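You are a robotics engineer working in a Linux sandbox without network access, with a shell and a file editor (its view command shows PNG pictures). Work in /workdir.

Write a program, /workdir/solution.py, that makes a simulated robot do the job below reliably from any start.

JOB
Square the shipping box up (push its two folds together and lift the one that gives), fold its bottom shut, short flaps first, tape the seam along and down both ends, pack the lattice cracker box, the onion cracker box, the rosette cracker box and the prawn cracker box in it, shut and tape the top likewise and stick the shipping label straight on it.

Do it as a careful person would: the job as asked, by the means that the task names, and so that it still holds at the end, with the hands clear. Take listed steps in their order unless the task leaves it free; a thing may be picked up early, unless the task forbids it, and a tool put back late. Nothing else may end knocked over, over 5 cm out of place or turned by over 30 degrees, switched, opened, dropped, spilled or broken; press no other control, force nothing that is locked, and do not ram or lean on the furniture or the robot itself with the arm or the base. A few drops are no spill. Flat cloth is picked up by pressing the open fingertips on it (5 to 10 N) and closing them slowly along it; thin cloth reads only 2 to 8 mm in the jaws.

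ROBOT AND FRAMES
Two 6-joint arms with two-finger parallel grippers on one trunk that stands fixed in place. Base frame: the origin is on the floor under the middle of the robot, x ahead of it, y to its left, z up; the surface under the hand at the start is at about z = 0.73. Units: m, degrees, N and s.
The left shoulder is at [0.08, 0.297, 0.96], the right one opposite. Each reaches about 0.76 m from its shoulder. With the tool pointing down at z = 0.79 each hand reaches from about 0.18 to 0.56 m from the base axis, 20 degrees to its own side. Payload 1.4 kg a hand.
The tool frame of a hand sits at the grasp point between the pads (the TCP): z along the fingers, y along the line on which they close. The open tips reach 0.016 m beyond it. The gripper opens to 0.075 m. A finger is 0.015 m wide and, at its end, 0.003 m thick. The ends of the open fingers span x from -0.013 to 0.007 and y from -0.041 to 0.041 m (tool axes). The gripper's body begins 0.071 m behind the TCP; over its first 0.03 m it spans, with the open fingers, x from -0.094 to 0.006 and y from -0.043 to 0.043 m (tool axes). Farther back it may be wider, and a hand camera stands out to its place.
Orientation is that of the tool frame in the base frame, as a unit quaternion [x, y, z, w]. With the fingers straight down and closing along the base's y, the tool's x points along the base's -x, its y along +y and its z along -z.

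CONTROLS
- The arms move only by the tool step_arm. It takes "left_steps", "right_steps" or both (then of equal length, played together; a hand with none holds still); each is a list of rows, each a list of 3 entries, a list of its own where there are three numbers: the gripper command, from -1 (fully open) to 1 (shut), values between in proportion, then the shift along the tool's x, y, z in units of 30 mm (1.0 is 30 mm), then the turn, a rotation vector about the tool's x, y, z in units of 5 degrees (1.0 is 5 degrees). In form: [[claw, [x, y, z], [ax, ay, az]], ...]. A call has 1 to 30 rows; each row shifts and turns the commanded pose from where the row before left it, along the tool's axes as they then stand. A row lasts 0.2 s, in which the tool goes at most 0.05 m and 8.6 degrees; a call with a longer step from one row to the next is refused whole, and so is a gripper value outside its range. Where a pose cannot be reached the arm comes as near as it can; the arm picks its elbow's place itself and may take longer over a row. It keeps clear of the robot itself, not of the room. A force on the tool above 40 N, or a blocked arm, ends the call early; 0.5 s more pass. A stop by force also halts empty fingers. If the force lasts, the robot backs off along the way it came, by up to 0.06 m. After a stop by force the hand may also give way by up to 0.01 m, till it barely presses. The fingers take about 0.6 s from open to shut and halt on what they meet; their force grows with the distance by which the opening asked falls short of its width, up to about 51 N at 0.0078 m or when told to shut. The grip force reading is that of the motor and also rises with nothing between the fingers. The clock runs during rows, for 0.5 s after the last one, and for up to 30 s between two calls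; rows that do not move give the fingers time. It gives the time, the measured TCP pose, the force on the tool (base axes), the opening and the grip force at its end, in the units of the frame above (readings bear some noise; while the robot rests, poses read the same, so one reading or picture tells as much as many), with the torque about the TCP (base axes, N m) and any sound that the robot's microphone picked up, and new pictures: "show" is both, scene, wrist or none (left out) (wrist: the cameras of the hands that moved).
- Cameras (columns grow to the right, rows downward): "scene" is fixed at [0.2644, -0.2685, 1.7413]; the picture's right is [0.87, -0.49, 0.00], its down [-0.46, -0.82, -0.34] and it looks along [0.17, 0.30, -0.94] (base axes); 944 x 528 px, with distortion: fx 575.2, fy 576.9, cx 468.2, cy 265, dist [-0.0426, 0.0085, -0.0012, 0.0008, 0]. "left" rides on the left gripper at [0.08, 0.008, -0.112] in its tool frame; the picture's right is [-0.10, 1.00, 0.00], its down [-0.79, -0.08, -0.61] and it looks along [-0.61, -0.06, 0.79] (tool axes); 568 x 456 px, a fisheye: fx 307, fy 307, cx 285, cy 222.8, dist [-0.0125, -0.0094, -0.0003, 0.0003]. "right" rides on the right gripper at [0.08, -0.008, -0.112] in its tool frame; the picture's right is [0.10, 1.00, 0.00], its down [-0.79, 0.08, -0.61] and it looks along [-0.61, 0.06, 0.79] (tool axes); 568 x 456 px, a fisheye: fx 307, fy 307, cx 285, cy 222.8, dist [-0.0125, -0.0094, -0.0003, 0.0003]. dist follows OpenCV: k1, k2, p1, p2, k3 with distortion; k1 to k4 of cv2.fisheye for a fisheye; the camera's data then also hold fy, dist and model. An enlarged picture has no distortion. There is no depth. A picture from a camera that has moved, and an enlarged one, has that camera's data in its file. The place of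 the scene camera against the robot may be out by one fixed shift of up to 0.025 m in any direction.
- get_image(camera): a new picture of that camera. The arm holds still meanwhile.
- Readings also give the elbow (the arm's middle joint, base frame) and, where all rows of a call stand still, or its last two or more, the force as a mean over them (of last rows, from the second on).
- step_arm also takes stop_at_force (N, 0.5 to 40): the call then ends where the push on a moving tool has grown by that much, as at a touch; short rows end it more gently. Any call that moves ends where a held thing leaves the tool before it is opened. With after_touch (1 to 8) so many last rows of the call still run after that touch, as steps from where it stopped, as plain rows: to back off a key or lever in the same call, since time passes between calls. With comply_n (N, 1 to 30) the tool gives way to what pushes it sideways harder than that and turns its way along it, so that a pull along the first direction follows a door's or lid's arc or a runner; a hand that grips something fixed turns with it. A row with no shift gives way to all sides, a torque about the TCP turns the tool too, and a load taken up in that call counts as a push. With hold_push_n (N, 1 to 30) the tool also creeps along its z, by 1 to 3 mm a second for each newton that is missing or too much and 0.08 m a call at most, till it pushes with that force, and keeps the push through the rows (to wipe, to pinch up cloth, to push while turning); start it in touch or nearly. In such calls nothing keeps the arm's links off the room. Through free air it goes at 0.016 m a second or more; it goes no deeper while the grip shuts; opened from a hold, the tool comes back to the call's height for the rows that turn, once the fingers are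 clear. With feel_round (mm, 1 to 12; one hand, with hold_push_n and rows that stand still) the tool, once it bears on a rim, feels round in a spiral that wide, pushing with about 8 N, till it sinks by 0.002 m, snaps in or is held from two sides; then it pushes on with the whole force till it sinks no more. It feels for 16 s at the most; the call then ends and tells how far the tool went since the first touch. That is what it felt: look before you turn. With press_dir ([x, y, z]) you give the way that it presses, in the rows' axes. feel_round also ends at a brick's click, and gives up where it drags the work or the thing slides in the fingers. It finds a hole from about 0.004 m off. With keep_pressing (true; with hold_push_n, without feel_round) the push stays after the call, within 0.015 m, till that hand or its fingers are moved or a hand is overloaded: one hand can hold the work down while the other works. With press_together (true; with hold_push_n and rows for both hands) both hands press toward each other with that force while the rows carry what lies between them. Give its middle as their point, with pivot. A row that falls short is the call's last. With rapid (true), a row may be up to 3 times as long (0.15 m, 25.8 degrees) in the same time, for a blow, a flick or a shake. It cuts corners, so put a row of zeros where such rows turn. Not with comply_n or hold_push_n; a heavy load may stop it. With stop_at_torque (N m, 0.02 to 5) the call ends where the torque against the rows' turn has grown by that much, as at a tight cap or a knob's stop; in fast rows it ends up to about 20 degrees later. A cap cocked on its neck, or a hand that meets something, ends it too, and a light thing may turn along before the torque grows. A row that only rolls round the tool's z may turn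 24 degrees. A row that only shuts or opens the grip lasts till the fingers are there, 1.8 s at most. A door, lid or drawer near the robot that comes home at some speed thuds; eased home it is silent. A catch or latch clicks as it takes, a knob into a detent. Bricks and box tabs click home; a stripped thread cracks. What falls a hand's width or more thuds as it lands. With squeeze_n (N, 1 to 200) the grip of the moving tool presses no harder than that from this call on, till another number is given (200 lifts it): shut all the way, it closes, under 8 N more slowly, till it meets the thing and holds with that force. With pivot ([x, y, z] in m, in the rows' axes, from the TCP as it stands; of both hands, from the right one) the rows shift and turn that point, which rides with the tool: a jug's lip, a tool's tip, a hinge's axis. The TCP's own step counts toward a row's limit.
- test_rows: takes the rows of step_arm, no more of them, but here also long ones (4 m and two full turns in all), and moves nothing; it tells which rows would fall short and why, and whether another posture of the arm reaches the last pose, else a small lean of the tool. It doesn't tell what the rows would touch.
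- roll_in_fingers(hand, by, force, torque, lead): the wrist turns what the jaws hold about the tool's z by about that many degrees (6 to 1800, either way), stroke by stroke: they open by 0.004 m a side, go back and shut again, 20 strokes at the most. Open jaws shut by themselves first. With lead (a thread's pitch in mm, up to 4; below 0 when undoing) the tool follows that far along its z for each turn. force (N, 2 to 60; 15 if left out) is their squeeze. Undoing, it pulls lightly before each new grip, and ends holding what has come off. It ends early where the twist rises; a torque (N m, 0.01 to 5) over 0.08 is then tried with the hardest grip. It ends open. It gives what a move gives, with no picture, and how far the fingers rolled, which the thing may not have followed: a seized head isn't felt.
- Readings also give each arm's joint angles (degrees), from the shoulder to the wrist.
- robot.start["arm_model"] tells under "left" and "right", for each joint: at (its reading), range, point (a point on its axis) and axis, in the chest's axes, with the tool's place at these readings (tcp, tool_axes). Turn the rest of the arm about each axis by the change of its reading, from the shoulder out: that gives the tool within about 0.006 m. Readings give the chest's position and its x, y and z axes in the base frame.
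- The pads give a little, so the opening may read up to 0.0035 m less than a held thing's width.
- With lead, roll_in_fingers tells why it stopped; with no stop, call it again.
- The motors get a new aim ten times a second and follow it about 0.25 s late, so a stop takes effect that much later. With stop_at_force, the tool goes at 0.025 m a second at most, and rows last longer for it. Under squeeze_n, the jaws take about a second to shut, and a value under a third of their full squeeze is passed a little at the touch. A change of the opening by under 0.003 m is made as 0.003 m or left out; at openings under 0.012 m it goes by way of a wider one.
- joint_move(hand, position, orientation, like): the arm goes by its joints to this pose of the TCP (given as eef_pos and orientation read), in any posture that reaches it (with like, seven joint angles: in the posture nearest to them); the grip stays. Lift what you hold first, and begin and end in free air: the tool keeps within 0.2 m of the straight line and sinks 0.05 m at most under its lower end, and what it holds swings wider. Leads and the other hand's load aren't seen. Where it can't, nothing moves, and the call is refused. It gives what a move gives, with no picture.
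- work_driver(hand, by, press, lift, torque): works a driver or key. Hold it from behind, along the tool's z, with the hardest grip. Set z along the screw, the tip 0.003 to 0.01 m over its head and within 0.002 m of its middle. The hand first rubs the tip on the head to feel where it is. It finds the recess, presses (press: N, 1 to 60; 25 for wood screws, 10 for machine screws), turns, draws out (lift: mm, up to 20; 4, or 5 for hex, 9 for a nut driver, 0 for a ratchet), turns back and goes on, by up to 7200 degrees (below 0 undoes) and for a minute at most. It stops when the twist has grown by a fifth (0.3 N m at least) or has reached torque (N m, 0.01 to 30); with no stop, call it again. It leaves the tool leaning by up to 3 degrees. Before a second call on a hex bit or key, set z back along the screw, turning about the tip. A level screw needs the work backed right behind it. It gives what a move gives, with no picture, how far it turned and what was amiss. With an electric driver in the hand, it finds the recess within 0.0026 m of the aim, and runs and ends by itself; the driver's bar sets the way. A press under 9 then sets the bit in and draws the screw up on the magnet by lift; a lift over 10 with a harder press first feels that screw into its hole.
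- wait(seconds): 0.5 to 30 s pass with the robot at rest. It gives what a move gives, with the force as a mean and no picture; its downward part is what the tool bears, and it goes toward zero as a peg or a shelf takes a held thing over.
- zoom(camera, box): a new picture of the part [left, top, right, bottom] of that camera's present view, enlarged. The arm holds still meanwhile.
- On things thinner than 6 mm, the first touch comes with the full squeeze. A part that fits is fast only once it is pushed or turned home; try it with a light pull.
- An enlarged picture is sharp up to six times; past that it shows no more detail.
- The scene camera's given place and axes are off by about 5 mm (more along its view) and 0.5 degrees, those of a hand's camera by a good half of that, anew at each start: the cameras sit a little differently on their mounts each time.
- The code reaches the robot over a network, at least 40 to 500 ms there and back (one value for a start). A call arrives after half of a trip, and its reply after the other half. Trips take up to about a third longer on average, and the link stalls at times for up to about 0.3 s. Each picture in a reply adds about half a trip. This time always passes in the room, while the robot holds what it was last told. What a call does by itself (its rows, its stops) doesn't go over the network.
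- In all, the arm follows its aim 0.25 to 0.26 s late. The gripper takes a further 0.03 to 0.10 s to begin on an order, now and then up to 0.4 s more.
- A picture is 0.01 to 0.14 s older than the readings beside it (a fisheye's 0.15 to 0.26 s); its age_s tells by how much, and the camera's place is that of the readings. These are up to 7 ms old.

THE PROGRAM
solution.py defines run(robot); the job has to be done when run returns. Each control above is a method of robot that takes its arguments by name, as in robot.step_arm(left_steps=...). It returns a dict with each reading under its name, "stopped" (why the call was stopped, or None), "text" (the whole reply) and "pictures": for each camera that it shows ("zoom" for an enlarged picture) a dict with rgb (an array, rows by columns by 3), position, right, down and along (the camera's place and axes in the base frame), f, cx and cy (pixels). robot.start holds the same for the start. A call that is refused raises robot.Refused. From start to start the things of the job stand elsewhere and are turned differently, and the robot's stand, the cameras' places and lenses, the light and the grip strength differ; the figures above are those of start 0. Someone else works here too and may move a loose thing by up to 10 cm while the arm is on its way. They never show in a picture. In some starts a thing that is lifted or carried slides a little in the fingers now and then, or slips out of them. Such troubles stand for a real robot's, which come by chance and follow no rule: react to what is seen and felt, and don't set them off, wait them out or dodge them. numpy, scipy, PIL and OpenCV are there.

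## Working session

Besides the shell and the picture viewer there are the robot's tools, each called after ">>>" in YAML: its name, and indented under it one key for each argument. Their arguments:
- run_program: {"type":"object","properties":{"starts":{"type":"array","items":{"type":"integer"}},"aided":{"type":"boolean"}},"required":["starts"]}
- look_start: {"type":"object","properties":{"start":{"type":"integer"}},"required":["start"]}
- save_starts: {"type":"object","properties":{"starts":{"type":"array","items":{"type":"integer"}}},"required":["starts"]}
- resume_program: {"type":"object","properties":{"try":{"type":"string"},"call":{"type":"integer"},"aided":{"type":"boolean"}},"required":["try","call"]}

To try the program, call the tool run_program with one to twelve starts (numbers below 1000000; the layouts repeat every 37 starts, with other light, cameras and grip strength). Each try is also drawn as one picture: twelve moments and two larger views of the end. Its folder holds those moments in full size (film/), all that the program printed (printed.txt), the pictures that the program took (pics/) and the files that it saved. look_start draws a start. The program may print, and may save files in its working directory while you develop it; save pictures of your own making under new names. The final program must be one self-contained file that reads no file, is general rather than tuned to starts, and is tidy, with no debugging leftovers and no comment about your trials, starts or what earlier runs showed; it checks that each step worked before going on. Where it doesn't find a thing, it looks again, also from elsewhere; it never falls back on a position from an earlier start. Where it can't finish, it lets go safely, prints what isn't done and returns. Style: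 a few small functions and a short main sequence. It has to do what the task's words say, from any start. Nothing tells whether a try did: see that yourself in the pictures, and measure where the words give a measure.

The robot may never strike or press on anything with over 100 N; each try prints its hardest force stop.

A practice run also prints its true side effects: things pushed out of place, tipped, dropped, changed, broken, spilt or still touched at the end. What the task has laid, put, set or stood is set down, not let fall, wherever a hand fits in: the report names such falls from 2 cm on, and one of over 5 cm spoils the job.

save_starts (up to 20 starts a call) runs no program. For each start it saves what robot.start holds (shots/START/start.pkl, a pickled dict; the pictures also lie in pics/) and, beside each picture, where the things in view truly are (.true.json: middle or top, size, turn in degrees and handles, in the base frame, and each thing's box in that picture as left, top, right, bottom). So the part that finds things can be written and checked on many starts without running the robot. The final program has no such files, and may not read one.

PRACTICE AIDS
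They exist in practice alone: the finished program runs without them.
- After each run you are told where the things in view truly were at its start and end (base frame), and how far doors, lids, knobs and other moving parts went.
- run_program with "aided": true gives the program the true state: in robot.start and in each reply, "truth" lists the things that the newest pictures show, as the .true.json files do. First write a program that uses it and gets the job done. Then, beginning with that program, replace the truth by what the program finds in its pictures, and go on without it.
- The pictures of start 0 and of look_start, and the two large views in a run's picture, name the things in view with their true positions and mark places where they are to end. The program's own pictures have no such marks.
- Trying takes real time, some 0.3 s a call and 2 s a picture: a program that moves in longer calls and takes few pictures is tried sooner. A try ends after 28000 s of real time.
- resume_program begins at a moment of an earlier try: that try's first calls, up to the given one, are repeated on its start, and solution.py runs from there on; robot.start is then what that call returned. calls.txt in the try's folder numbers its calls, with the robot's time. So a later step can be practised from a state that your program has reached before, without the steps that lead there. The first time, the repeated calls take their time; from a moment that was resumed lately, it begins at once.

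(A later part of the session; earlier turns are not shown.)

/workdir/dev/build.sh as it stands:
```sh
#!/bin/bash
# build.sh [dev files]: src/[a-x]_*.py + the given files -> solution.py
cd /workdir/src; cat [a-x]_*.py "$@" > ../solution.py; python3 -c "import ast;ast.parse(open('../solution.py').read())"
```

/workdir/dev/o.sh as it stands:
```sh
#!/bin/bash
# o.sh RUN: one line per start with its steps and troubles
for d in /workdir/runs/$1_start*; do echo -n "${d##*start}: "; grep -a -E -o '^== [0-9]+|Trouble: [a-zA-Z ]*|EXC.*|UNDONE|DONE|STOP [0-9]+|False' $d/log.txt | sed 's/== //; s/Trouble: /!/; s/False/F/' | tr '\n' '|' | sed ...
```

>>> run_program:
  starts: [200,201,202,204,205,208,212,214,228,253]
  aided: true

```text
start 200: the program ran to its end; ended at 1194 s after 783 calls; force stops 0; side effects: none; picture: runs/147_start200/film.png
truly, at the start (base frame, m): shipping box middle [0.473, -0.002, 0.732], turned -88.0 degrees; lattice cracker box middle [0.382, 0.182, 0.749], turned 95.0 degrees; shipping box inside top [0.429, -0.003, 0.813], turned -88.0 degrees; onion cracker box middle [0.488, 0.34, 0.749], turned -68.0 degrees; rosette cracker box middle [0.491, 0.228, 0.749], turned -176.0 degrees; prawn cracker box middle [0.614, 0.409, 0.749], turned 23.0 degrees; shipping label middle [0.641, 0.232, 0.805], turned -110.0 degrees; shipping box left bottom flap middle [0.385, 0.025, 0.738], turned to 0.0 degrees (shut 90.0, open 0.0); shipping box front bottom flap middle [0.382, -0.005, 0.732], turned to 0.0 degrees (shut 90.0, open 0.0); shipping box back bottom flap middle [0.388, -0.165, 0.741], turned to 0.0 degrees (shut 90.0, open 0.0); shipping box left wall middle [0.472, 0.028, 0.738], turned to 2.0 degrees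 (shut 90.0, open 0.0); shipping box back wall middle [0.48, -0.161, 0.741], turned to 178.0 degrees (shut 90.0, open 0.0); shipping box left top flap middle [0.56, 0.032, 0.738], turned to 0.0 degrees (shut 90.0, open 0.0); shipping box front top flap middle [0.565, 0.002, 0.732], turned to 0.0 degrees (shut 90.0, open 0.0); shipping box back top flap middle [0.571, -0.158, 0.741], turned to 0.0 degrees (shut 90.0, open 0.0); label feeder middle [0.665, 0.223, 0.767], turned -110.0 degrees
truly, at the end (base frame, m): shipping box middle [0.524, -0.054, 0.782], turned -42.0 degrees; shipping label middle [0.489, -0.085, 0.836], turned -132.0 degrees; shipping box left top flap middle [0.413, -0.067, 0.829], turned to 90.0 degrees (shut 90.0, open 0.0); shipping box left wall middle [0.384, -0.039, 0.782], turned to 91.8 degrees (shut 90.0, open 0.0)
truly, parts that move: shipping box left bottom flap turns from 90 (shut) to 0 (open) degrees: 0 at the start, 0 to 166 on the way, 89.7 at the end; shipping box front bottom flap turns from 90 (shut) to 0 (open) degrees: 0 at the start, -7.6 to 90.3 on the way, 90 at the end; shipping box back bottom flap turns from 90 (shut) to 0 (open) degrees: 0 at the start, -5.3 to 90.3 on the way, 90 at the end; shipping box left wall turns from 90 (shut) to 0 (open) degrees: 2 at the start, 2 to 109.3 on the way, 91.8 at the end; shipping box back wall turns from 90 (shut) to 0 (open) degrees: 178 at the start, 70.7 to 178 on the way, 88.2 at the end; shipping box left top flap turns from 90 (shut) to 0 (open) degrees: 0 at the start, -0.9 to 168.4 on the way, 90 at the end; shipping box front top flap turns from 90 (shut) to 0 (open) degrees: 0 at the start, -3.7 to 90.3 on the way, 90.3 at the end; shipping box back top flap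 turns from 90 (shut) to 0 (open) degrees: 0 at the start, -7.3 to 90.3 on the way, 90 at the end

start 201: the program ran to its end; ended at 1199 s after 808 calls; force stops 0; side effects: none; picture: runs/147_start201/film.png
truly, at the start (base frame, m): shipping box middle [0.419, -0.076, 0.732], turned -100.0 degrees; lattice cracker box middle [0.259, 0.132, 0.749], turned -89.0 degrees; shipping box inside top [0.375, -0.068, 0.813], turned -100.0 degrees; onion cracker box middle [0.344, 0.238, 0.749], turned 90.0 degrees; rosette cracker box middle [0.404, 0.138, 0.749], turned 12.0 degrees; prawn cracker box middle [0.35, 0.397, 0.749], turned -116.0 degrees; shipping label middle [0.568, 0.188, 0.805], turned -93.0 degrees; shipping box left bottom flap middle [0.338, -0.031, 0.738], turned to 0.0 degrees (shut 90.0, open 0.0); shipping box front bottom flap middle [0.329, -0.06, 0.732], turned to 0.0 degrees (shut 90.0, open 0.0); shipping box left wall middle [0.424, -0.046, 0.738], turned to 2.0 degrees (shut 90.0, open 0.0); shipping box back bottom flap middle [0.301, -0.218, 0.741], turned to 0.0 degrees (shut 90.0, open 0.0); shipping box back wall middle [0.391, -0.234, 0.741], turned to 178.0 degrees (shut 90.0, open 0.0); shipping box left top flap middle [0.51, -0.061, 0.738], turned to 0.0 degrees (shut 90.0, open 0.0); shipping box front top flap middle [0.509, -0.092, 0.732], turned to 0.0 degrees (shut 90.0, open 0.0); shipping box back top flap middle [0.481, -0.249, 0.741], turned to 0.0 degrees (shut 90.0, open 0.0); label feeder middle [0.594, 0.186, 0.767], turned -93.0 degrees
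truly, at the end (base frame, m): shipping box middle [0.477, -0.104, 0.782], turned -49.0 degrees; shipping label middle [0.444, -0.133, 0.835], turned -139.0 degrees
truly, parts that move: shipping box left bottom flap turns from 90 (shut) to 0 (open) degrees: 0 at the start, 0 to 164.9 on the way, 89.7 at the end; shipping box front bottom flap turns from 90 (shut) to 0 (open) degrees: 0 at the start, -7.9 to 90.3 on the way, 90 at the end; shipping box left wall turns from 90 (shut) to 0 (open) degrees: 2 at the start, 2 to 108.2 on the way, 91.7 at the end; shipping box back bottom flap turns from 90 (shut) to 0 (open) degrees: 0 at the start, -6.6 to 90.3 on the way, 90 at the end; shipping box back wall turns from 90 (shut) to 0 (open) degrees: 178 at the start, 71.8 to 178 on the way, 88.3 at the end; shipping box left top flap turns from 90 (shut) to 0 (open) degrees: 0 at the start, -0.9 to 168.4 on the way, 90 at the end; shipping box front top flap turns from 90 (shut) to 0 (open) degrees: 0 at the start, -5.2 to 90.3 on the way, 90.3 at the end; shipping box back top flap turns from 90 (shut) to 0 (open) degrees: 0 at the start, -7.1 to 90.3 on the way, 90 at the end

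start 202: the program ran to its end; ended at 1339 s after 876 calls; force stops 0; side effects: none; picture: runs/147_start202/film.png
truly, at the start (base frame, m): lattice cracker box middle [0.52, 0.091, 0.749], turned 66.0 degrees; shipping box inside top [0.455, -0.088, 0.813], turned -90.0 degrees; onion cracker box middle [0.393, 0.177, 0.749], turned 10.0 degrees; rosette cracker box middle [0.595, 0.285, 0.749], turned 52.0 degrees; prawn cracker box middle [0.369, 0.07, 0.749], turned -81.0 degrees; shipping label middle [0.625, 0.162, 0.805], turned -90.0 degrees; shipping box left bottom flap middle [0.413, -0.058, 0.738], turned to 0.0 degrees (shut 90.0, open 0.0); shipping box front bottom flap middle [0.409, -0.088, 0.732], turned to 0.0 degrees (shut 90.0, open 0.0); shipping box back bottom flap middle [0.409, -0.248, 0.741], turned to 0.0 degrees (shut 90.0, open 0.0); shipping box left wall middle [0.5, -0.058, 0.738], turned to 2.0 degrees (shut 90.0, open 0.0); shipping box back wall middle [0.5, -0.248, 0.741], turned to 178.0 degrees (shut 90.0, open 0.0); shipping box left top flap middle [0.587, -0.058, 0.738], turned to 0.0 degrees (shut 90.0, open 0.0); shipping box front top flap middle [0.591, -0.088, 0.732], turned to 0.0 degrees (shut 90.0, open 0.0); shipping box back top flap middle [0.591, -0.248, 0.741], turned to 0.0 degrees (shut 90.0, open 0.0); label feeder middle [0.651, 0.162, 0.767], turned -90.0 degrees
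truly, at the end (base frame, m): shipping box middle [0.504, -0.042, 0.782], turned -40.0 degrees; shipping label middle [0.475, -0.077, 0.836], turned -131.0 degrees; shipping box left top flap middle [0.394, -0.059, 0.829], turned to 90.0 degrees (shut 90.0, open 0.0); shipping box left wall middle [0.364, -0.031, 0.782], turned to 91.7 degrees (shut 90.0, open 0.0)
truly, parts that move: shipping box left bottom flap turns from 90 (shut) to 0 (open) degrees: 0 at the start, 0 to 164.3 on the way, 89.7 at the end; shipping box front bottom flap turns from 90 (shut) to 0 (open) degrees: 0 at the start, -8.6 to 90.3 on the way, 90 at the end; shipping box back bottom flap turns from 90 (shut) to 0 (open) degrees: 0 at the start, -5.3 to 90.3 on the way, 90 at the end; shipping box left wall turns from 90 (shut) to 0 (open) degrees: 2 at the start, 2 to 108.5 on the way, 91.7 at the end; shipping box back wall turns from 90 (shut) to 0 (open) degrees: 178 at the start, 71.5 to 178 on the way, 88.3 at the end; shipping box left top flap turns from 90 (shut) to 0 (open) degrees: 0 at the start, -1 to 167.5 on the way, 90 at the end; shipping box front top flap turns from 90 (shut) to 0 (open) degrees: 0 at the start, -4 to 90.3 on the way, 90.2 at the end; shipping box back top flap turns from 90 (shut) to 0 (open) degrees: 0 at the start, -8.4 to 90.3 on the way, 90 at the end

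start 204: the program ran to its end; ended at 1570 s after 832 calls; force stops 0; side effects: none; picture: runs/147_start204/film.png
truly, at the start (base frame, m): shipping box middle [0.388, -0.123, 0.732], turned -81.0 degrees; lattice cracker box middle [0.28, 0.081, 0.749], turned 32.0 degrees; shipping box inside top [0.344, -0.13, 0.813], turned -81.0 degrees; onion cracker box middle [0.288, 0.245, 0.749], turned 170.0 degrees; rosette cracker box middle [0.402, 0.075, 0.749], turned 161.0 degrees; prawn cracker box middle [0.385, 0.21, 0.749], turned -86.0 degrees; shipping label middle [0.494, 0.203, 0.805], turned -71.0 degrees; shipping box left bottom flap middle [0.297, -0.107, 0.738], turned to 0.0 degrees (shut 90.0, open 0.0); shipping box left wall middle [0.384, -0.093, 0.738], turned to 2.0 degrees (shut 90.0, open 0.0); shipping box front bottom flap middle [0.298, -0.137, 0.732], turned to 0.0 degrees (shut 90.0, open 0.0); shipping box left top flap middle [0.47, -0.08, 0.738], turned to 0.0 degrees (shut 90.0, open 0.0); label feeder middle [0.519, 0.212, 0.767], turned -71.0 degrees; shipping box front top flap middle [0.478, -0.109, 0.732], turned to 0.0 degrees (shut 90.0, open 0.0); shipping box back bottom flap middle [0.322, -0.295, 0.741], turned to 0.0 degrees (shut 90.0, open 0.0); shipping box back wall middle [0.412, -0.281, 0.741], turned to 178.0 degrees (shut 90.0, open 0.0); shipping box back top flap middle [0.503, -0.267, 0.741], turned to 0.0 degrees (shut 90.0, open 0.0)
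truly, at the end (base frame, m): shipping box middle [0.511, -0.072, 0.782], turned -52.0 degrees; shipping label middle [0.471, -0.098, 0.836], turned -142.0 degrees; label feeder middle [0.519, 0.212, 0.767], turned -71.0 degrees; red tape gun middle [0.413, -0.461, 0.759], turned -3.0 degrees; shipping box left wall middle [0.376, -0.032, 0.782], turned to 91.6 degrees (shut 90.0, open 0.0); shipping box left top flap middle [0.4, -0.065, 0.829], turned to 90.0 degrees (shut 90.0, open 0.0)
truly, parts that move: shipping box left bottom flap turns from 90 (shut) to 0 (open) degrees: 0 at the start, 0 to 166.1 on the way, 89.7 at the end; shipping box left wall turns from 90 (shut) to 0 (open) degrees: 2 at the start, 2 to 109.9 on the way, 91.6 at the end; shipping box front bottom flap turns from 90 (shut) to 0 (open) degrees: 0 at the start, -6.7 to 90.3 on the way, 90 at the end; shipping box left top flap turns from 90 (shut) to 0 (open) degrees: 0 at the start, -1.1 to 167.9 on the way, 90 at the end; shipping box front top flap turns from 90 (shut) to 0 (open) degrees: 0 at the start, -3.4 to 90.3 on the way, 90.3 at the end; shipping box back bottom flap turns from 90 (shut) to 0 (open) degrees: 0 at the start, -5.1 to 90.3 on the way, 90 at the end; shipping box back wall turns from 90 (shut) to 0 (open) degrees: 178 at the start, 70.1 to 178 on the way, 88.4 at the end; shipping box back top flap turns from 90 (shut) to 0 (open) degrees: 0 at the start, -8.6 to 90.3 on the way, 90 at the end

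start 205: the program ran to its end; ended at 1201 s after 796 calls; force stops 0; side effects: none; picture: runs/147_start205/film.png
truly, at the start (base frame, m): shipping box middle [0.45, -0.088, 0.732], turned -90.0 degrees; lattice cracker box middle [0.336, 0.149, 0.749], turned 98.0 degrees; shipping box inside top [0.405, -0.088, 0.813], turned -90.0 degrees; onion cracker box middle [0.337, 0.321, 0.749], turned -89.0 degrees; rosette cracker box middle [0.441, 0.157, 0.749], turned -12.0 degrees; prawn cracker box middle [0.487, 0.296, 0.749], turned -108.0 degrees; shipping label middle [0.575, 0.162, 0.805], turned -90.0 degrees; shipping box left bottom flap middle [0.363, -0.058, 0.738], turned to 0.0 degrees (shut 90.0, open 0.0); shipping box front bottom flap middle [0.359, -0.088, 0.732], turned to 0.0 degrees (shut 90.0, open 0.0); shipping box left wall middle [0.45, -0.058, 0.738], turned to 2.0 degrees (shut 90.0, open 0.0); shipping box back bottom flap middle [0.359, -0.248, 0.741], turned to 0.0 degrees (shut 90.0, open 0.0); shipping box back wall middle [0.45, -0.248, 0.741], turned to 178.0 degrees (shut 90.0, open 0.0); shipping box left top flap middle [0.537, -0.058, 0.738], turned to 0.0 degrees (shut 90.0, open 0.0); shipping box front top flap middle [0.541, -0.088, 0.732], turned to 0.0 degrees (shut 90.0, open 0.0); label feeder middle [0.601, 0.162, 0.767], turned -90.0 degrees; shipping box back top flap middle [0.541, -0.248, 0.741], turned to 0.0 degrees (shut 90.0, open 0.0)
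truly, at the end (base frame, m): shipping box middle [0.493, -0.075, 0.782], turned -40.0 degrees; shipping label middle [0.462, -0.108, 0.836], turned -130.0 degrees
truly, parts that move: shipping box left bottom flap turns from 90 (shut) to 0 (open) degrees: 0 at the start, 0 to 164.3 on the way, 89.7 at the end; shipping box front bottom flap turns from 90 (shut) to 0 (open) degrees: 0 at the start, -7.5 to 90.3 on the way, 90 at the end; shipping box left wall turns from 90 (shut) to 0 (open) degrees: 2 at the start, 2 to 109.5 on the way, 91.7 at the end; shipping box back bottom flap turns from 90 (shut) to 0 (open) degrees: 0 at the start, -4.9 to 90.3 on the way, 90 at the end; shipping box back wall turns from 90 (shut) to 0 (open) degrees: 178 at the start, 70.5 to 178 on the way, 88.3 at the end; shipping box left top flap turns from 90 (shut) to 0 (open) degrees: 0 at the start, -1 to 168.2 on the way, 90 at the end; shipping box front top flap turns from 90 (shut) to 0 (open) degrees: 0 at the start, -5.9 to 90.3 on the way, 90.3 at the end; shipping box back top flap turns from 90 (shut) to 0 (open) degrees: 0 at the start, -8.1 to 90.3 on the way, 89.9 at the end

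start 208: the program ran to its end; ended at 1431 s after 926 calls; force stops 0; side effects: none; picture: runs/147_start208/film.png
truly, at the start (base frame, m): lattice cracker box middle [0.407, 0.047, 0.749], turned -123.0 degrees; shipping box inside top [0.33, -0.172, 0.813], turned -135.0 degrees; onion cracker box middle [0.547, 0.154, 0.749], turned -124.0 degrees; rosette cracker box middle [0.486, -0.069, 0.749], turned -123.0 degrees; prawn cracker box middle [0.629, 0.055, 0.749], turned 145.0 degrees; shipping label middle [0.627, -0.115, 0.805], turned -135.0 degrees; shipping box left wall middle [0.383, -0.182, 0.738], turned to 2.0 degrees (shut 90.0, open 0.0); shipping box left bottom flap middle [0.321, -0.121, 0.738], turned to 0.0 degrees (shut 90.0, open 0.0); shipping box front bottom flap middle [0.297, -0.139, 0.732], turned to 0.0 degrees (shut 90.0, open 0.0); shipping box left top flap middle [0.445, -0.244, 0.738], turned to 0.0 degrees (shut 90.0, open 0.0); shipping box front top flap middle [0.427, -0.268, 0.732], turned to 0.0 degrees (shut 90.0, open 0.0); shipping box back wall middle [0.249, -0.317, 0.741], turned to 178.0 degrees (shut 90.0, open 0.0); shipping box back bottom flap middle [0.184, -0.252, 0.741], turned to 0.0 degrees (shut 90.0, open 0.0); shipping box back top flap middle [0.313, -0.381, 0.741], turned to 0.0 degrees (shut 90.0, open 0.0); label feeder middle [0.646, -0.134, 0.767], turned -135.0 degrees; red tape gun middle [0.095, -0.497, 0.759], turned -35.0 degrees
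truly, at the end (base frame, m): shipping box middle [0.49, -0.068, 0.782], turned -44.0 degrees; shipping label middle [0.457, -0.099, 0.836], turned -134.0 degrees; red tape gun middle [0.079, -0.53, 0.759], turned -19.0 degrees
truly, parts that move: shipping box left wall turns from 90 (shut) to 0 (open) degrees: 2 at the start, 2 to 108.3 on the way, 91.6 at the end; shipping box left bottom flap turns from 90 (shut) to 0 (open) degrees: 0 at the start, 0 to 165.2 on the way, 89.7 at the end; shipping box front bottom flap turns from 90 (shut) to 0 (open) degrees: 0 at the start, -8.1 to 90.3 on the way, 90 at the end; shipping box left top flap turns from 90 (shut) to 0 (open) degrees: 0 at the start, -0.6 to 165.6 on the way, 89.9 at the end; shipping box front top flap turns from 90 (shut) to 0 (open) degrees: 0 at the start, -4.9 to 90.3 on the way, 90.2 at the end; shipping box back wall turns from 90 (shut) to 0 (open) degrees: 178 at the start, 71.7 to 178 on the way, 88.4 at the end; shipping box back bottom flap turns from 90 (shut) to 0 (open) degrees: 0 at the start, -6.1 to 90.3 on the way, 90 at the end; shipping box back top flap turns from 90 (shut) to 0 (open) degrees: 0 at the start, -6.9 to 90.3 on the way, 89.9 at the end

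start 212: the program ran to its end; ended at 1313 s after 795 calls; force stops 0; side effects: none; picture: runs/147_start212/film.png
truly, at the start (base frame, m): shipping box middle [0.428, -0.077, 0.732], turned -100.0 degrees; lattice cracker box middle [0.361, 0.133, 0.749], turned -108.0 degrees; shipping box inside top [0.384, -0.068, 0.813], turned -100.0 degrees; onion cracker box middle [0.306, 0.369, 0.749], turned 89.0 degrees; rosette cracker box middle [0.488, 0.204, 0.749], turned -7.0 degrees; prawn cracker box middle [0.442, 0.325, 0.749], turned 55.0 degrees; shipping label middle [0.594, 0.14, 0.805], turned -79.0 degrees; shipping box left bottom flap middle [0.347, -0.031, 0.738], turned to 0.0 degrees (shut 90.0, open 0.0); shipping box front bottom flap middle [0.338, -0.06, 0.732], turned to 0.0 degrees (shut 90.0, open 0.0); shipping box left wall middle [0.433, -0.047, 0.738], turned to 2.0 degrees (shut 90.0, open 0.0); shipping box back bottom flap middle [0.309, -0.217, 0.741], turned to 0.0 degrees (shut 90.0, open 0.0); shipping box back wall middle [0.399, -0.234, 0.741], turned to 178.0 degrees (shut 90.0, open 0.0); shipping box left top flap middle [0.519, -0.063, 0.738], turned to 0.0 degrees (shut 90.0, open 0.0); shipping box front top flap middle [0.517, -0.093, 0.732], turned to 0.0 degrees (shut 90.0, open 0.0); shipping box back top flap middle [0.488, -0.25, 0.741], turned to 0.0 degrees (shut 90.0, open 0.0); label feeder middle [0.619, 0.145, 0.767], turned -79.0 degrees
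truly, at the end (base frame, m): shipping box middle [0.485, -0.049, 0.782], turned -41.0 degrees; shipping label middle [0.456, -0.082, 0.835], turned -131.0 degrees; shipping box left top flap middle [0.376, -0.064, 0.829], turned to 90.0 degrees (shut 90.0, open 0.0); shipping box left wall middle [0.346, -0.037, 0.782], turned to 91.6 degrees (shut 90.0, open 0.0)
truly, parts that move: shipping box left bottom flap turns from 90 (shut) to 0 (open) degrees: 0 at the start, 0 to 165.6 on the way, 89.7 at the end; shipping box front bottom flap turns from 90 (shut) to 0 (open) degrees: 0 at the start, -7.6 to 90.3 on the way, 90 at the end; shipping box left wall turns from 90 (shut) to 0 (open) degrees: 2 at the start, 2 to 109.4 on the way, 91.6 at the end; shipping box back bottom flap turns from 90 (shut) to 0 (open) degrees: 0 at the start, -4.9 to 90.3 on the way, 90 at the end; shipping box back wall turns from 90 (shut) to 0 (open) degrees: 178 at the start, 70.6 to 178 on the way, 88.4 at the end; shipping box left top flap turns from 90 (shut) to 0 (open) degrees: 0 at the start, -1 to 167.6 on the way, 90 at the end; shipping box front top flap turns from 90 (shut) to 0 (open) degrees: 0 at the start, -4.4 to 90.3 on the way, 90.3 at the end; shipping box back top flap turns from 90 (shut) to 0 (open) degrees: 0 at the start, -7.5 to 90.3 on the way, 90 at the end

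start 214: the program ran to its end; ended at 1305 s after 844 calls; force stops 0; side effects: none; picture: runs/147_start214/film.png
truly, at the start (base frame, m): lattice cracker box middle [0.44, 0.127, 0.749], turned 135.0 degrees; shipping box inside top [0.463, -0.121, 0.813], turned -88.0 degrees; onion cracker box middle [0.45, 0.325, 0.749], turned -159.0 degrees; rosette cracker box middle [0.584, 0.081, 0.749], turned 151.0 degrees; prawn cracker box middle [0.558, 0.2, 0.749], turned 20.0 degrees; shipping label middle [0.729, 0.07, 0.805], turned -122.0 degrees; shipping box left bottom flap middle [0.419, -0.093, 0.738], turned to 0.0 degrees (shut 90.0, open 0.0); shipping box front bottom flap middle [0.417, -0.123, 0.732], turned to 0.0 degrees (shut 90.0, open 0.0); shipping box back bottom flap middle [0.423, -0.283, 0.741], turned to 0.0 degrees (shut 90.0, open 0.0); shipping box left wall middle [0.507, -0.089, 0.738], turned to 2.0 degrees (shut 90.0, open 0.0); shipping box back wall middle [0.515, -0.279, 0.741], turned to 178.0 degrees (shut 90.0, open 0.0); shipping box left top flap middle [0.594, -0.085, 0.738], turned to 0.0 degrees (shut 90.0, open 0.0); shipping box front top flap middle [0.599, -0.115, 0.732], turned to 0.0 degrees (shut 90.0, open 0.0); shipping box back top flap middle [0.606, -0.275, 0.741], turned to 0.0 degrees (shut 90.0, open 0.0)
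truly, at the end (base frame, m): shipping box middle [0.407, -0.154, 0.782], turned 137.0 degrees; shipping label middle [0.486, -0.066, 0.836], turned -133.0 degrees; shipping box right wall middle [0.382, -0.019, 0.782], turned to 91.4 degrees (shut 90.0, open 0.0); shipping box right top flap middle [0.411, -0.048, 0.829], turned to 89.8 degrees (shut 90.0, open 0.0)
truly, parts that move: shipping box left bottom flap turns from 90 (shut) to 0 (open) degrees: 0 at the start, 0 to 162.6 on the way, 89.7 at the end; shipping box front bottom flap turns from 90 (shut) to 0 (open) degrees: 0 at the start, -5.8 to 90.3 on the way, 90 at the end; shipping box back bottom flap turns from 90 (shut) to 0 (open) degrees: 0 at the start, -4.8 to 90.3 on the way, 90 at the end; shipping box left wall turns from 90 (shut) to 0 (open) degrees: 2 at the start, 2 to 108.7 on the way, 91.4 at the end; shipping box back wall turns from 90 (shut) to 0 (open) degrees: 178 at the start, 71.3 to 178 on the way, 88.6 at the end; shipping box left top flap turns from 90 (shut) to 0 (open) degrees: 0 at the start, -4.8 to 98 on the way, 89.8 at the end; shipping box front top flap turns from 90 (shut) to 0 (open) degrees: 0 at the start, -7.8 to 90.3 on the way, 90.1 at the end; shipping box back top flap turns from 90 (shut) to 0 (open) degrees: 0 at the start, -2.5 to 89.9 on the way, 89.9 at the end

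start 228: the program ran to its end; ended at 2396 s after 1549 calls; force stops 4, the hardest at 40 N; side effects: none; picture: runs/147_start228/film.png
truly, at the start (base frame, m): shipping box middle [0.332, -0.256, 0.732], turned -164.0 degrees; lattice cracker box middle [0.333, 0.018, 0.749], turned -116.0 degrees; shipping box inside top [0.32, -0.213, 0.813], turned -164.0 degrees; onion cracker box middle [0.468, 0.074, 0.749], turned -124.0 degrees; rosette cracker box middle [0.457, -0.051, 0.749], turned -135.0 degrees; prawn cracker box middle [0.656, -0.026, 0.749], turned 165.0 degrees; shipping label middle [0.562, -0.119, 0.805], turned -130.0 degrees; shipping box left wall middle [0.361, -0.247, 0.738], turned to 2.0 degrees (shut 90.0, open 0.0); shipping box left top flap middle [0.385, -0.332, 0.738], turned to 0.0 degrees (shut 90.0, open 0.0); shipping box front top flap middle [0.357, -0.344, 0.732], turned to 0.0 degrees (shut 90.0, open 0.0); shipping box left bottom flap middle [0.338, -0.163, 0.738], turned to 0.0 degrees (shut 90.0, open 0.0); shipping box front bottom flap middle [0.308, -0.168, 0.732], turned to 0.0 degrees (shut 90.0, open 0.0); shipping box back wall middle [0.178, -0.299, 0.741], turned to 178.0 degrees (shut 90.0, open 0.0); shipping box back top flap middle [0.203, -0.387, 0.741], turned to 0.0 degrees (shut 90.0, open 0.0); shipping box back bottom flap middle [0.154, -0.211, 0.741], turned to 0.0 degrees (shut 90.0, open 0.0); shipping box right bottom flap middle [0.126, -0.223, 0.735], turned to -0.0 degrees (shut 90.0, open 0.0)
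truly, at the end (base frame, m): shipping box middle [0.449, -0.105, 0.782], turned -41.0 degrees; shipping label middle [0.418, -0.143, 0.835], turned -131.0 degrees; red tape gun middle [0.038, -0.521, 0.759], turned -18.0 degrees; leaflet middle [0.472, -0.601, 0.863], turned -136.0 degrees; shipping box back wall middle [0.338, -0.226, 0.782], turned to 88.6 degrees (shut 90.0, open 0.0); shipping box back top flap middle [0.365, -0.195, 0.833], turned to 90.0 degrees (shut 90.0, open 0.0)
truly, parts that move: shipping box left wall turns from 90 (shut) to 0 (open) degrees: 2 at the start, 2 to 112.4 on the way, 91.4 at the end; shipping box left top flap turns from 90 (shut) to 0 (open) degrees: 0 at the start, -0.7 to 169.9 on the way, 90 at the end; shipping box front top flap turns from 90 (shut) to 0 (open) degrees: 0 at the start, -3.5 to 90.3 on the way, 90.3 at the end; shipping box left bottom flap turns from 90 (shut) to 0 (open) degrees: 0 at the start, -3 to 165.9 on the way, 89.7 at the end; shipping box front bottom flap turns from 90 (shut) to 0 (open) degrees: 0 at the start, -10.2 to 90.3 on the way, 90 at the end; shipping box back wall turns from 90 (shut) to 0 (open) degrees: 178 at the start, 67.6 to 178 on the way, 88.6 at the end; shipping box back top flap turns from 90 (shut) to 0 (open) degrees: 0 at the start, -6.2 to 90.3 on the way, 90 at the end; shipping box back bottom flap turns from 90 (shut) to 0 (open) degrees: 0 at the start, -5.9 to 90.1 on the way, 90 at the end

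start 253: the program ran to its end; ended at 1853 s after 1106 calls; force stops 2, the hardest at 40 N; side effects: none; picture: runs/147_start253/film.png
truly, at the start (base frame, m): shipping box middle [0.318, -0.192, 0.732], turned -131.0 degrees; lattice cracker box middle [0.444, 0.08, 0.749], turned -140.0 degrees; shipping box inside top [0.285, -0.162, 0.813], turned -131.0 degrees; onion cracker box middle [0.452, 0.215, 0.749], turned 143.0 degrees; rosette cracker box middle [0.418, -0.026, 0.749], turned -40.0 degrees; prawn cracker box middle [0.615, 0.13, 0.749], turned 49.0 degrees; shipping label middle [0.554, -0.097, 0.805], turned -130.0 degrees; shipping box left wall middle [0.338, -0.169, 0.738], turned to 2.0 degrees (shut 90.0, open 0.0); shipping box left bottom flap middle [0.272, -0.112, 0.738], turned to 0.0 degrees (shut 90.0, open 0.0); shipping box front bottom flap middle [0.249, -0.132, 0.732], turned to 0.0 degrees (shut 90.0, open 0.0); shipping box left top flap middle [0.404, -0.226, 0.738], turned to 0.0 degrees (shut 90.0, open 0.0); shipping box front top flap middle [0.387, -0.251, 0.732], turned to 0.0 degrees (shut 90.0, open 0.0); shipping box back wall middle [0.214, -0.313, 0.741], turned to 178.0 degrees (shut 90.0, open 0.0); shipping box back bottom flap middle [0.145, -0.253, 0.741], turned to 0.0 degrees (shut 90.0, open 0.0); shipping box back top flap middle [0.283, -0.372, 0.741], turned to 0.0 degrees (shut 90.0, open 0.0); label feeder middle [0.574, -0.113, 0.767], turned -130.0 degrees
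truly, at the end (base frame, m): shipping box middle [0.456, -0.057, 0.782], turned -69.0 degrees; shipping label middle [0.411, -0.073, 0.836], turned -158.0 degrees; red tape gun middle [0.102, -0.534, 0.759], turned -28.0 degrees; shipping box left top flap middle [0.352, -0.018, 0.829], turned to 90.0 degrees (shut 90.0, open 0.0); shipping box left wall middle [0.339, 0.021, 0.782], turned to 91.9 degrees (shut 90.0, open 0.0)
truly, parts that move: shipping box left wall turns from 90 (shut) to 0 (open) degrees: 2 at the start, 2 to 106.9 on the way, 91.9 at the end; shipping box left bottom flap turns from 90 (shut) to 0 (open) degrees: 0 at the start, -1.5 to 161.6 on the way, 89.7 at the end; shipping box front bottom flap turns from 90 (shut) to 0 (open) degrees: 0 at the start, -9.8 to 90.3 on the way, 90 at the end; shipping box left top flap turns from 90 (shut) to 0 (open) degrees: 0 at the start, -2 to 147 on the way, 90 at the end; shipping box front top flap turns from 90 (shut) to 0 (open) degrees: 0 at the start, -4.1 to 90.3 on the way, 90.3 at the end; shipping box back wall turns from 90 (shut) to 0 (open) degrees: 178 at the start, 73.1 to 178 on the way, 88.1 at the end; shipping box back bottom flap turns from 90 (shut) to 0 (open) degrees: 0 at the start, -7.7 to 90.3 on the way, 90 at the end; shipping box back top flap turns from 90 (shut) to 0 (open) degrees: 0 at the start, -8.2 to 90.3 on the way, 89.7 at the end
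```

```bash
cd /workdir && dev/o.sh 147 2>&1 | head -80
```

```text
200: 0|1|2|3|4|5|6|7|F|STOP 490|8|9|10|11|12|13|14|99|DONE|

201: 0|1|2|3|4|5|6|7|F|8|9|10|11|12|13|14|99|DONE|

202: 0|1|2|3|4|5|6|7|F|F|F|!the box is not where it should be pack stow look|57|106|107|8|9|10|11|12|13|14|99|DONE|

204: 0|1|2|3|4|5|6|7|F|8|9|10|11|12|13|14|99|DONE|

205: 0|1|2|3|4|5|6|7|8|9|10|11|12|13|F|14|99|DONE|

208: 0|1|2|3|4|5|!the tape does not run tape|55|104|105|6|7|8|9|10|11|12|13|14|99|DONE|

212: 0|1|2|3|4|5|6|7|F|8|9|10|11|12|13|14|99|DONE|

214: 0|1|2|3|4|5|F|STOP 377|6|7|F|F|F|8|9|10|11|12|13|14|99|DONE|

228: 0|F|1|2|3|4|5|6|7|F..|!the prawn cracker box could not be packed pack|57|106|107|F|STOP 1023|F|STOP 1032|F..|STOP 1087|F..|STOP 1209|F|8|9|10|11|12|13|14|99|DONE|

253: 0|F|F|1|2|3|4|5|6|7|8|9|STOP 785|10|STOP 834|STOP 879|!the tape does not run tape|60|109|110|STOP 1012|11|12|13|14|99|DONE|
```

```bash
cd /workdir && dev/build.sh && wc solution.py && grep -n "truth\|pickle\|open(\|imwrite\|\.save" solution.py | head; ls
```

```text
  2414  15615 121415 solution.py
dev
lay.py
pics
runs
shots
solution.py
src
start0
```

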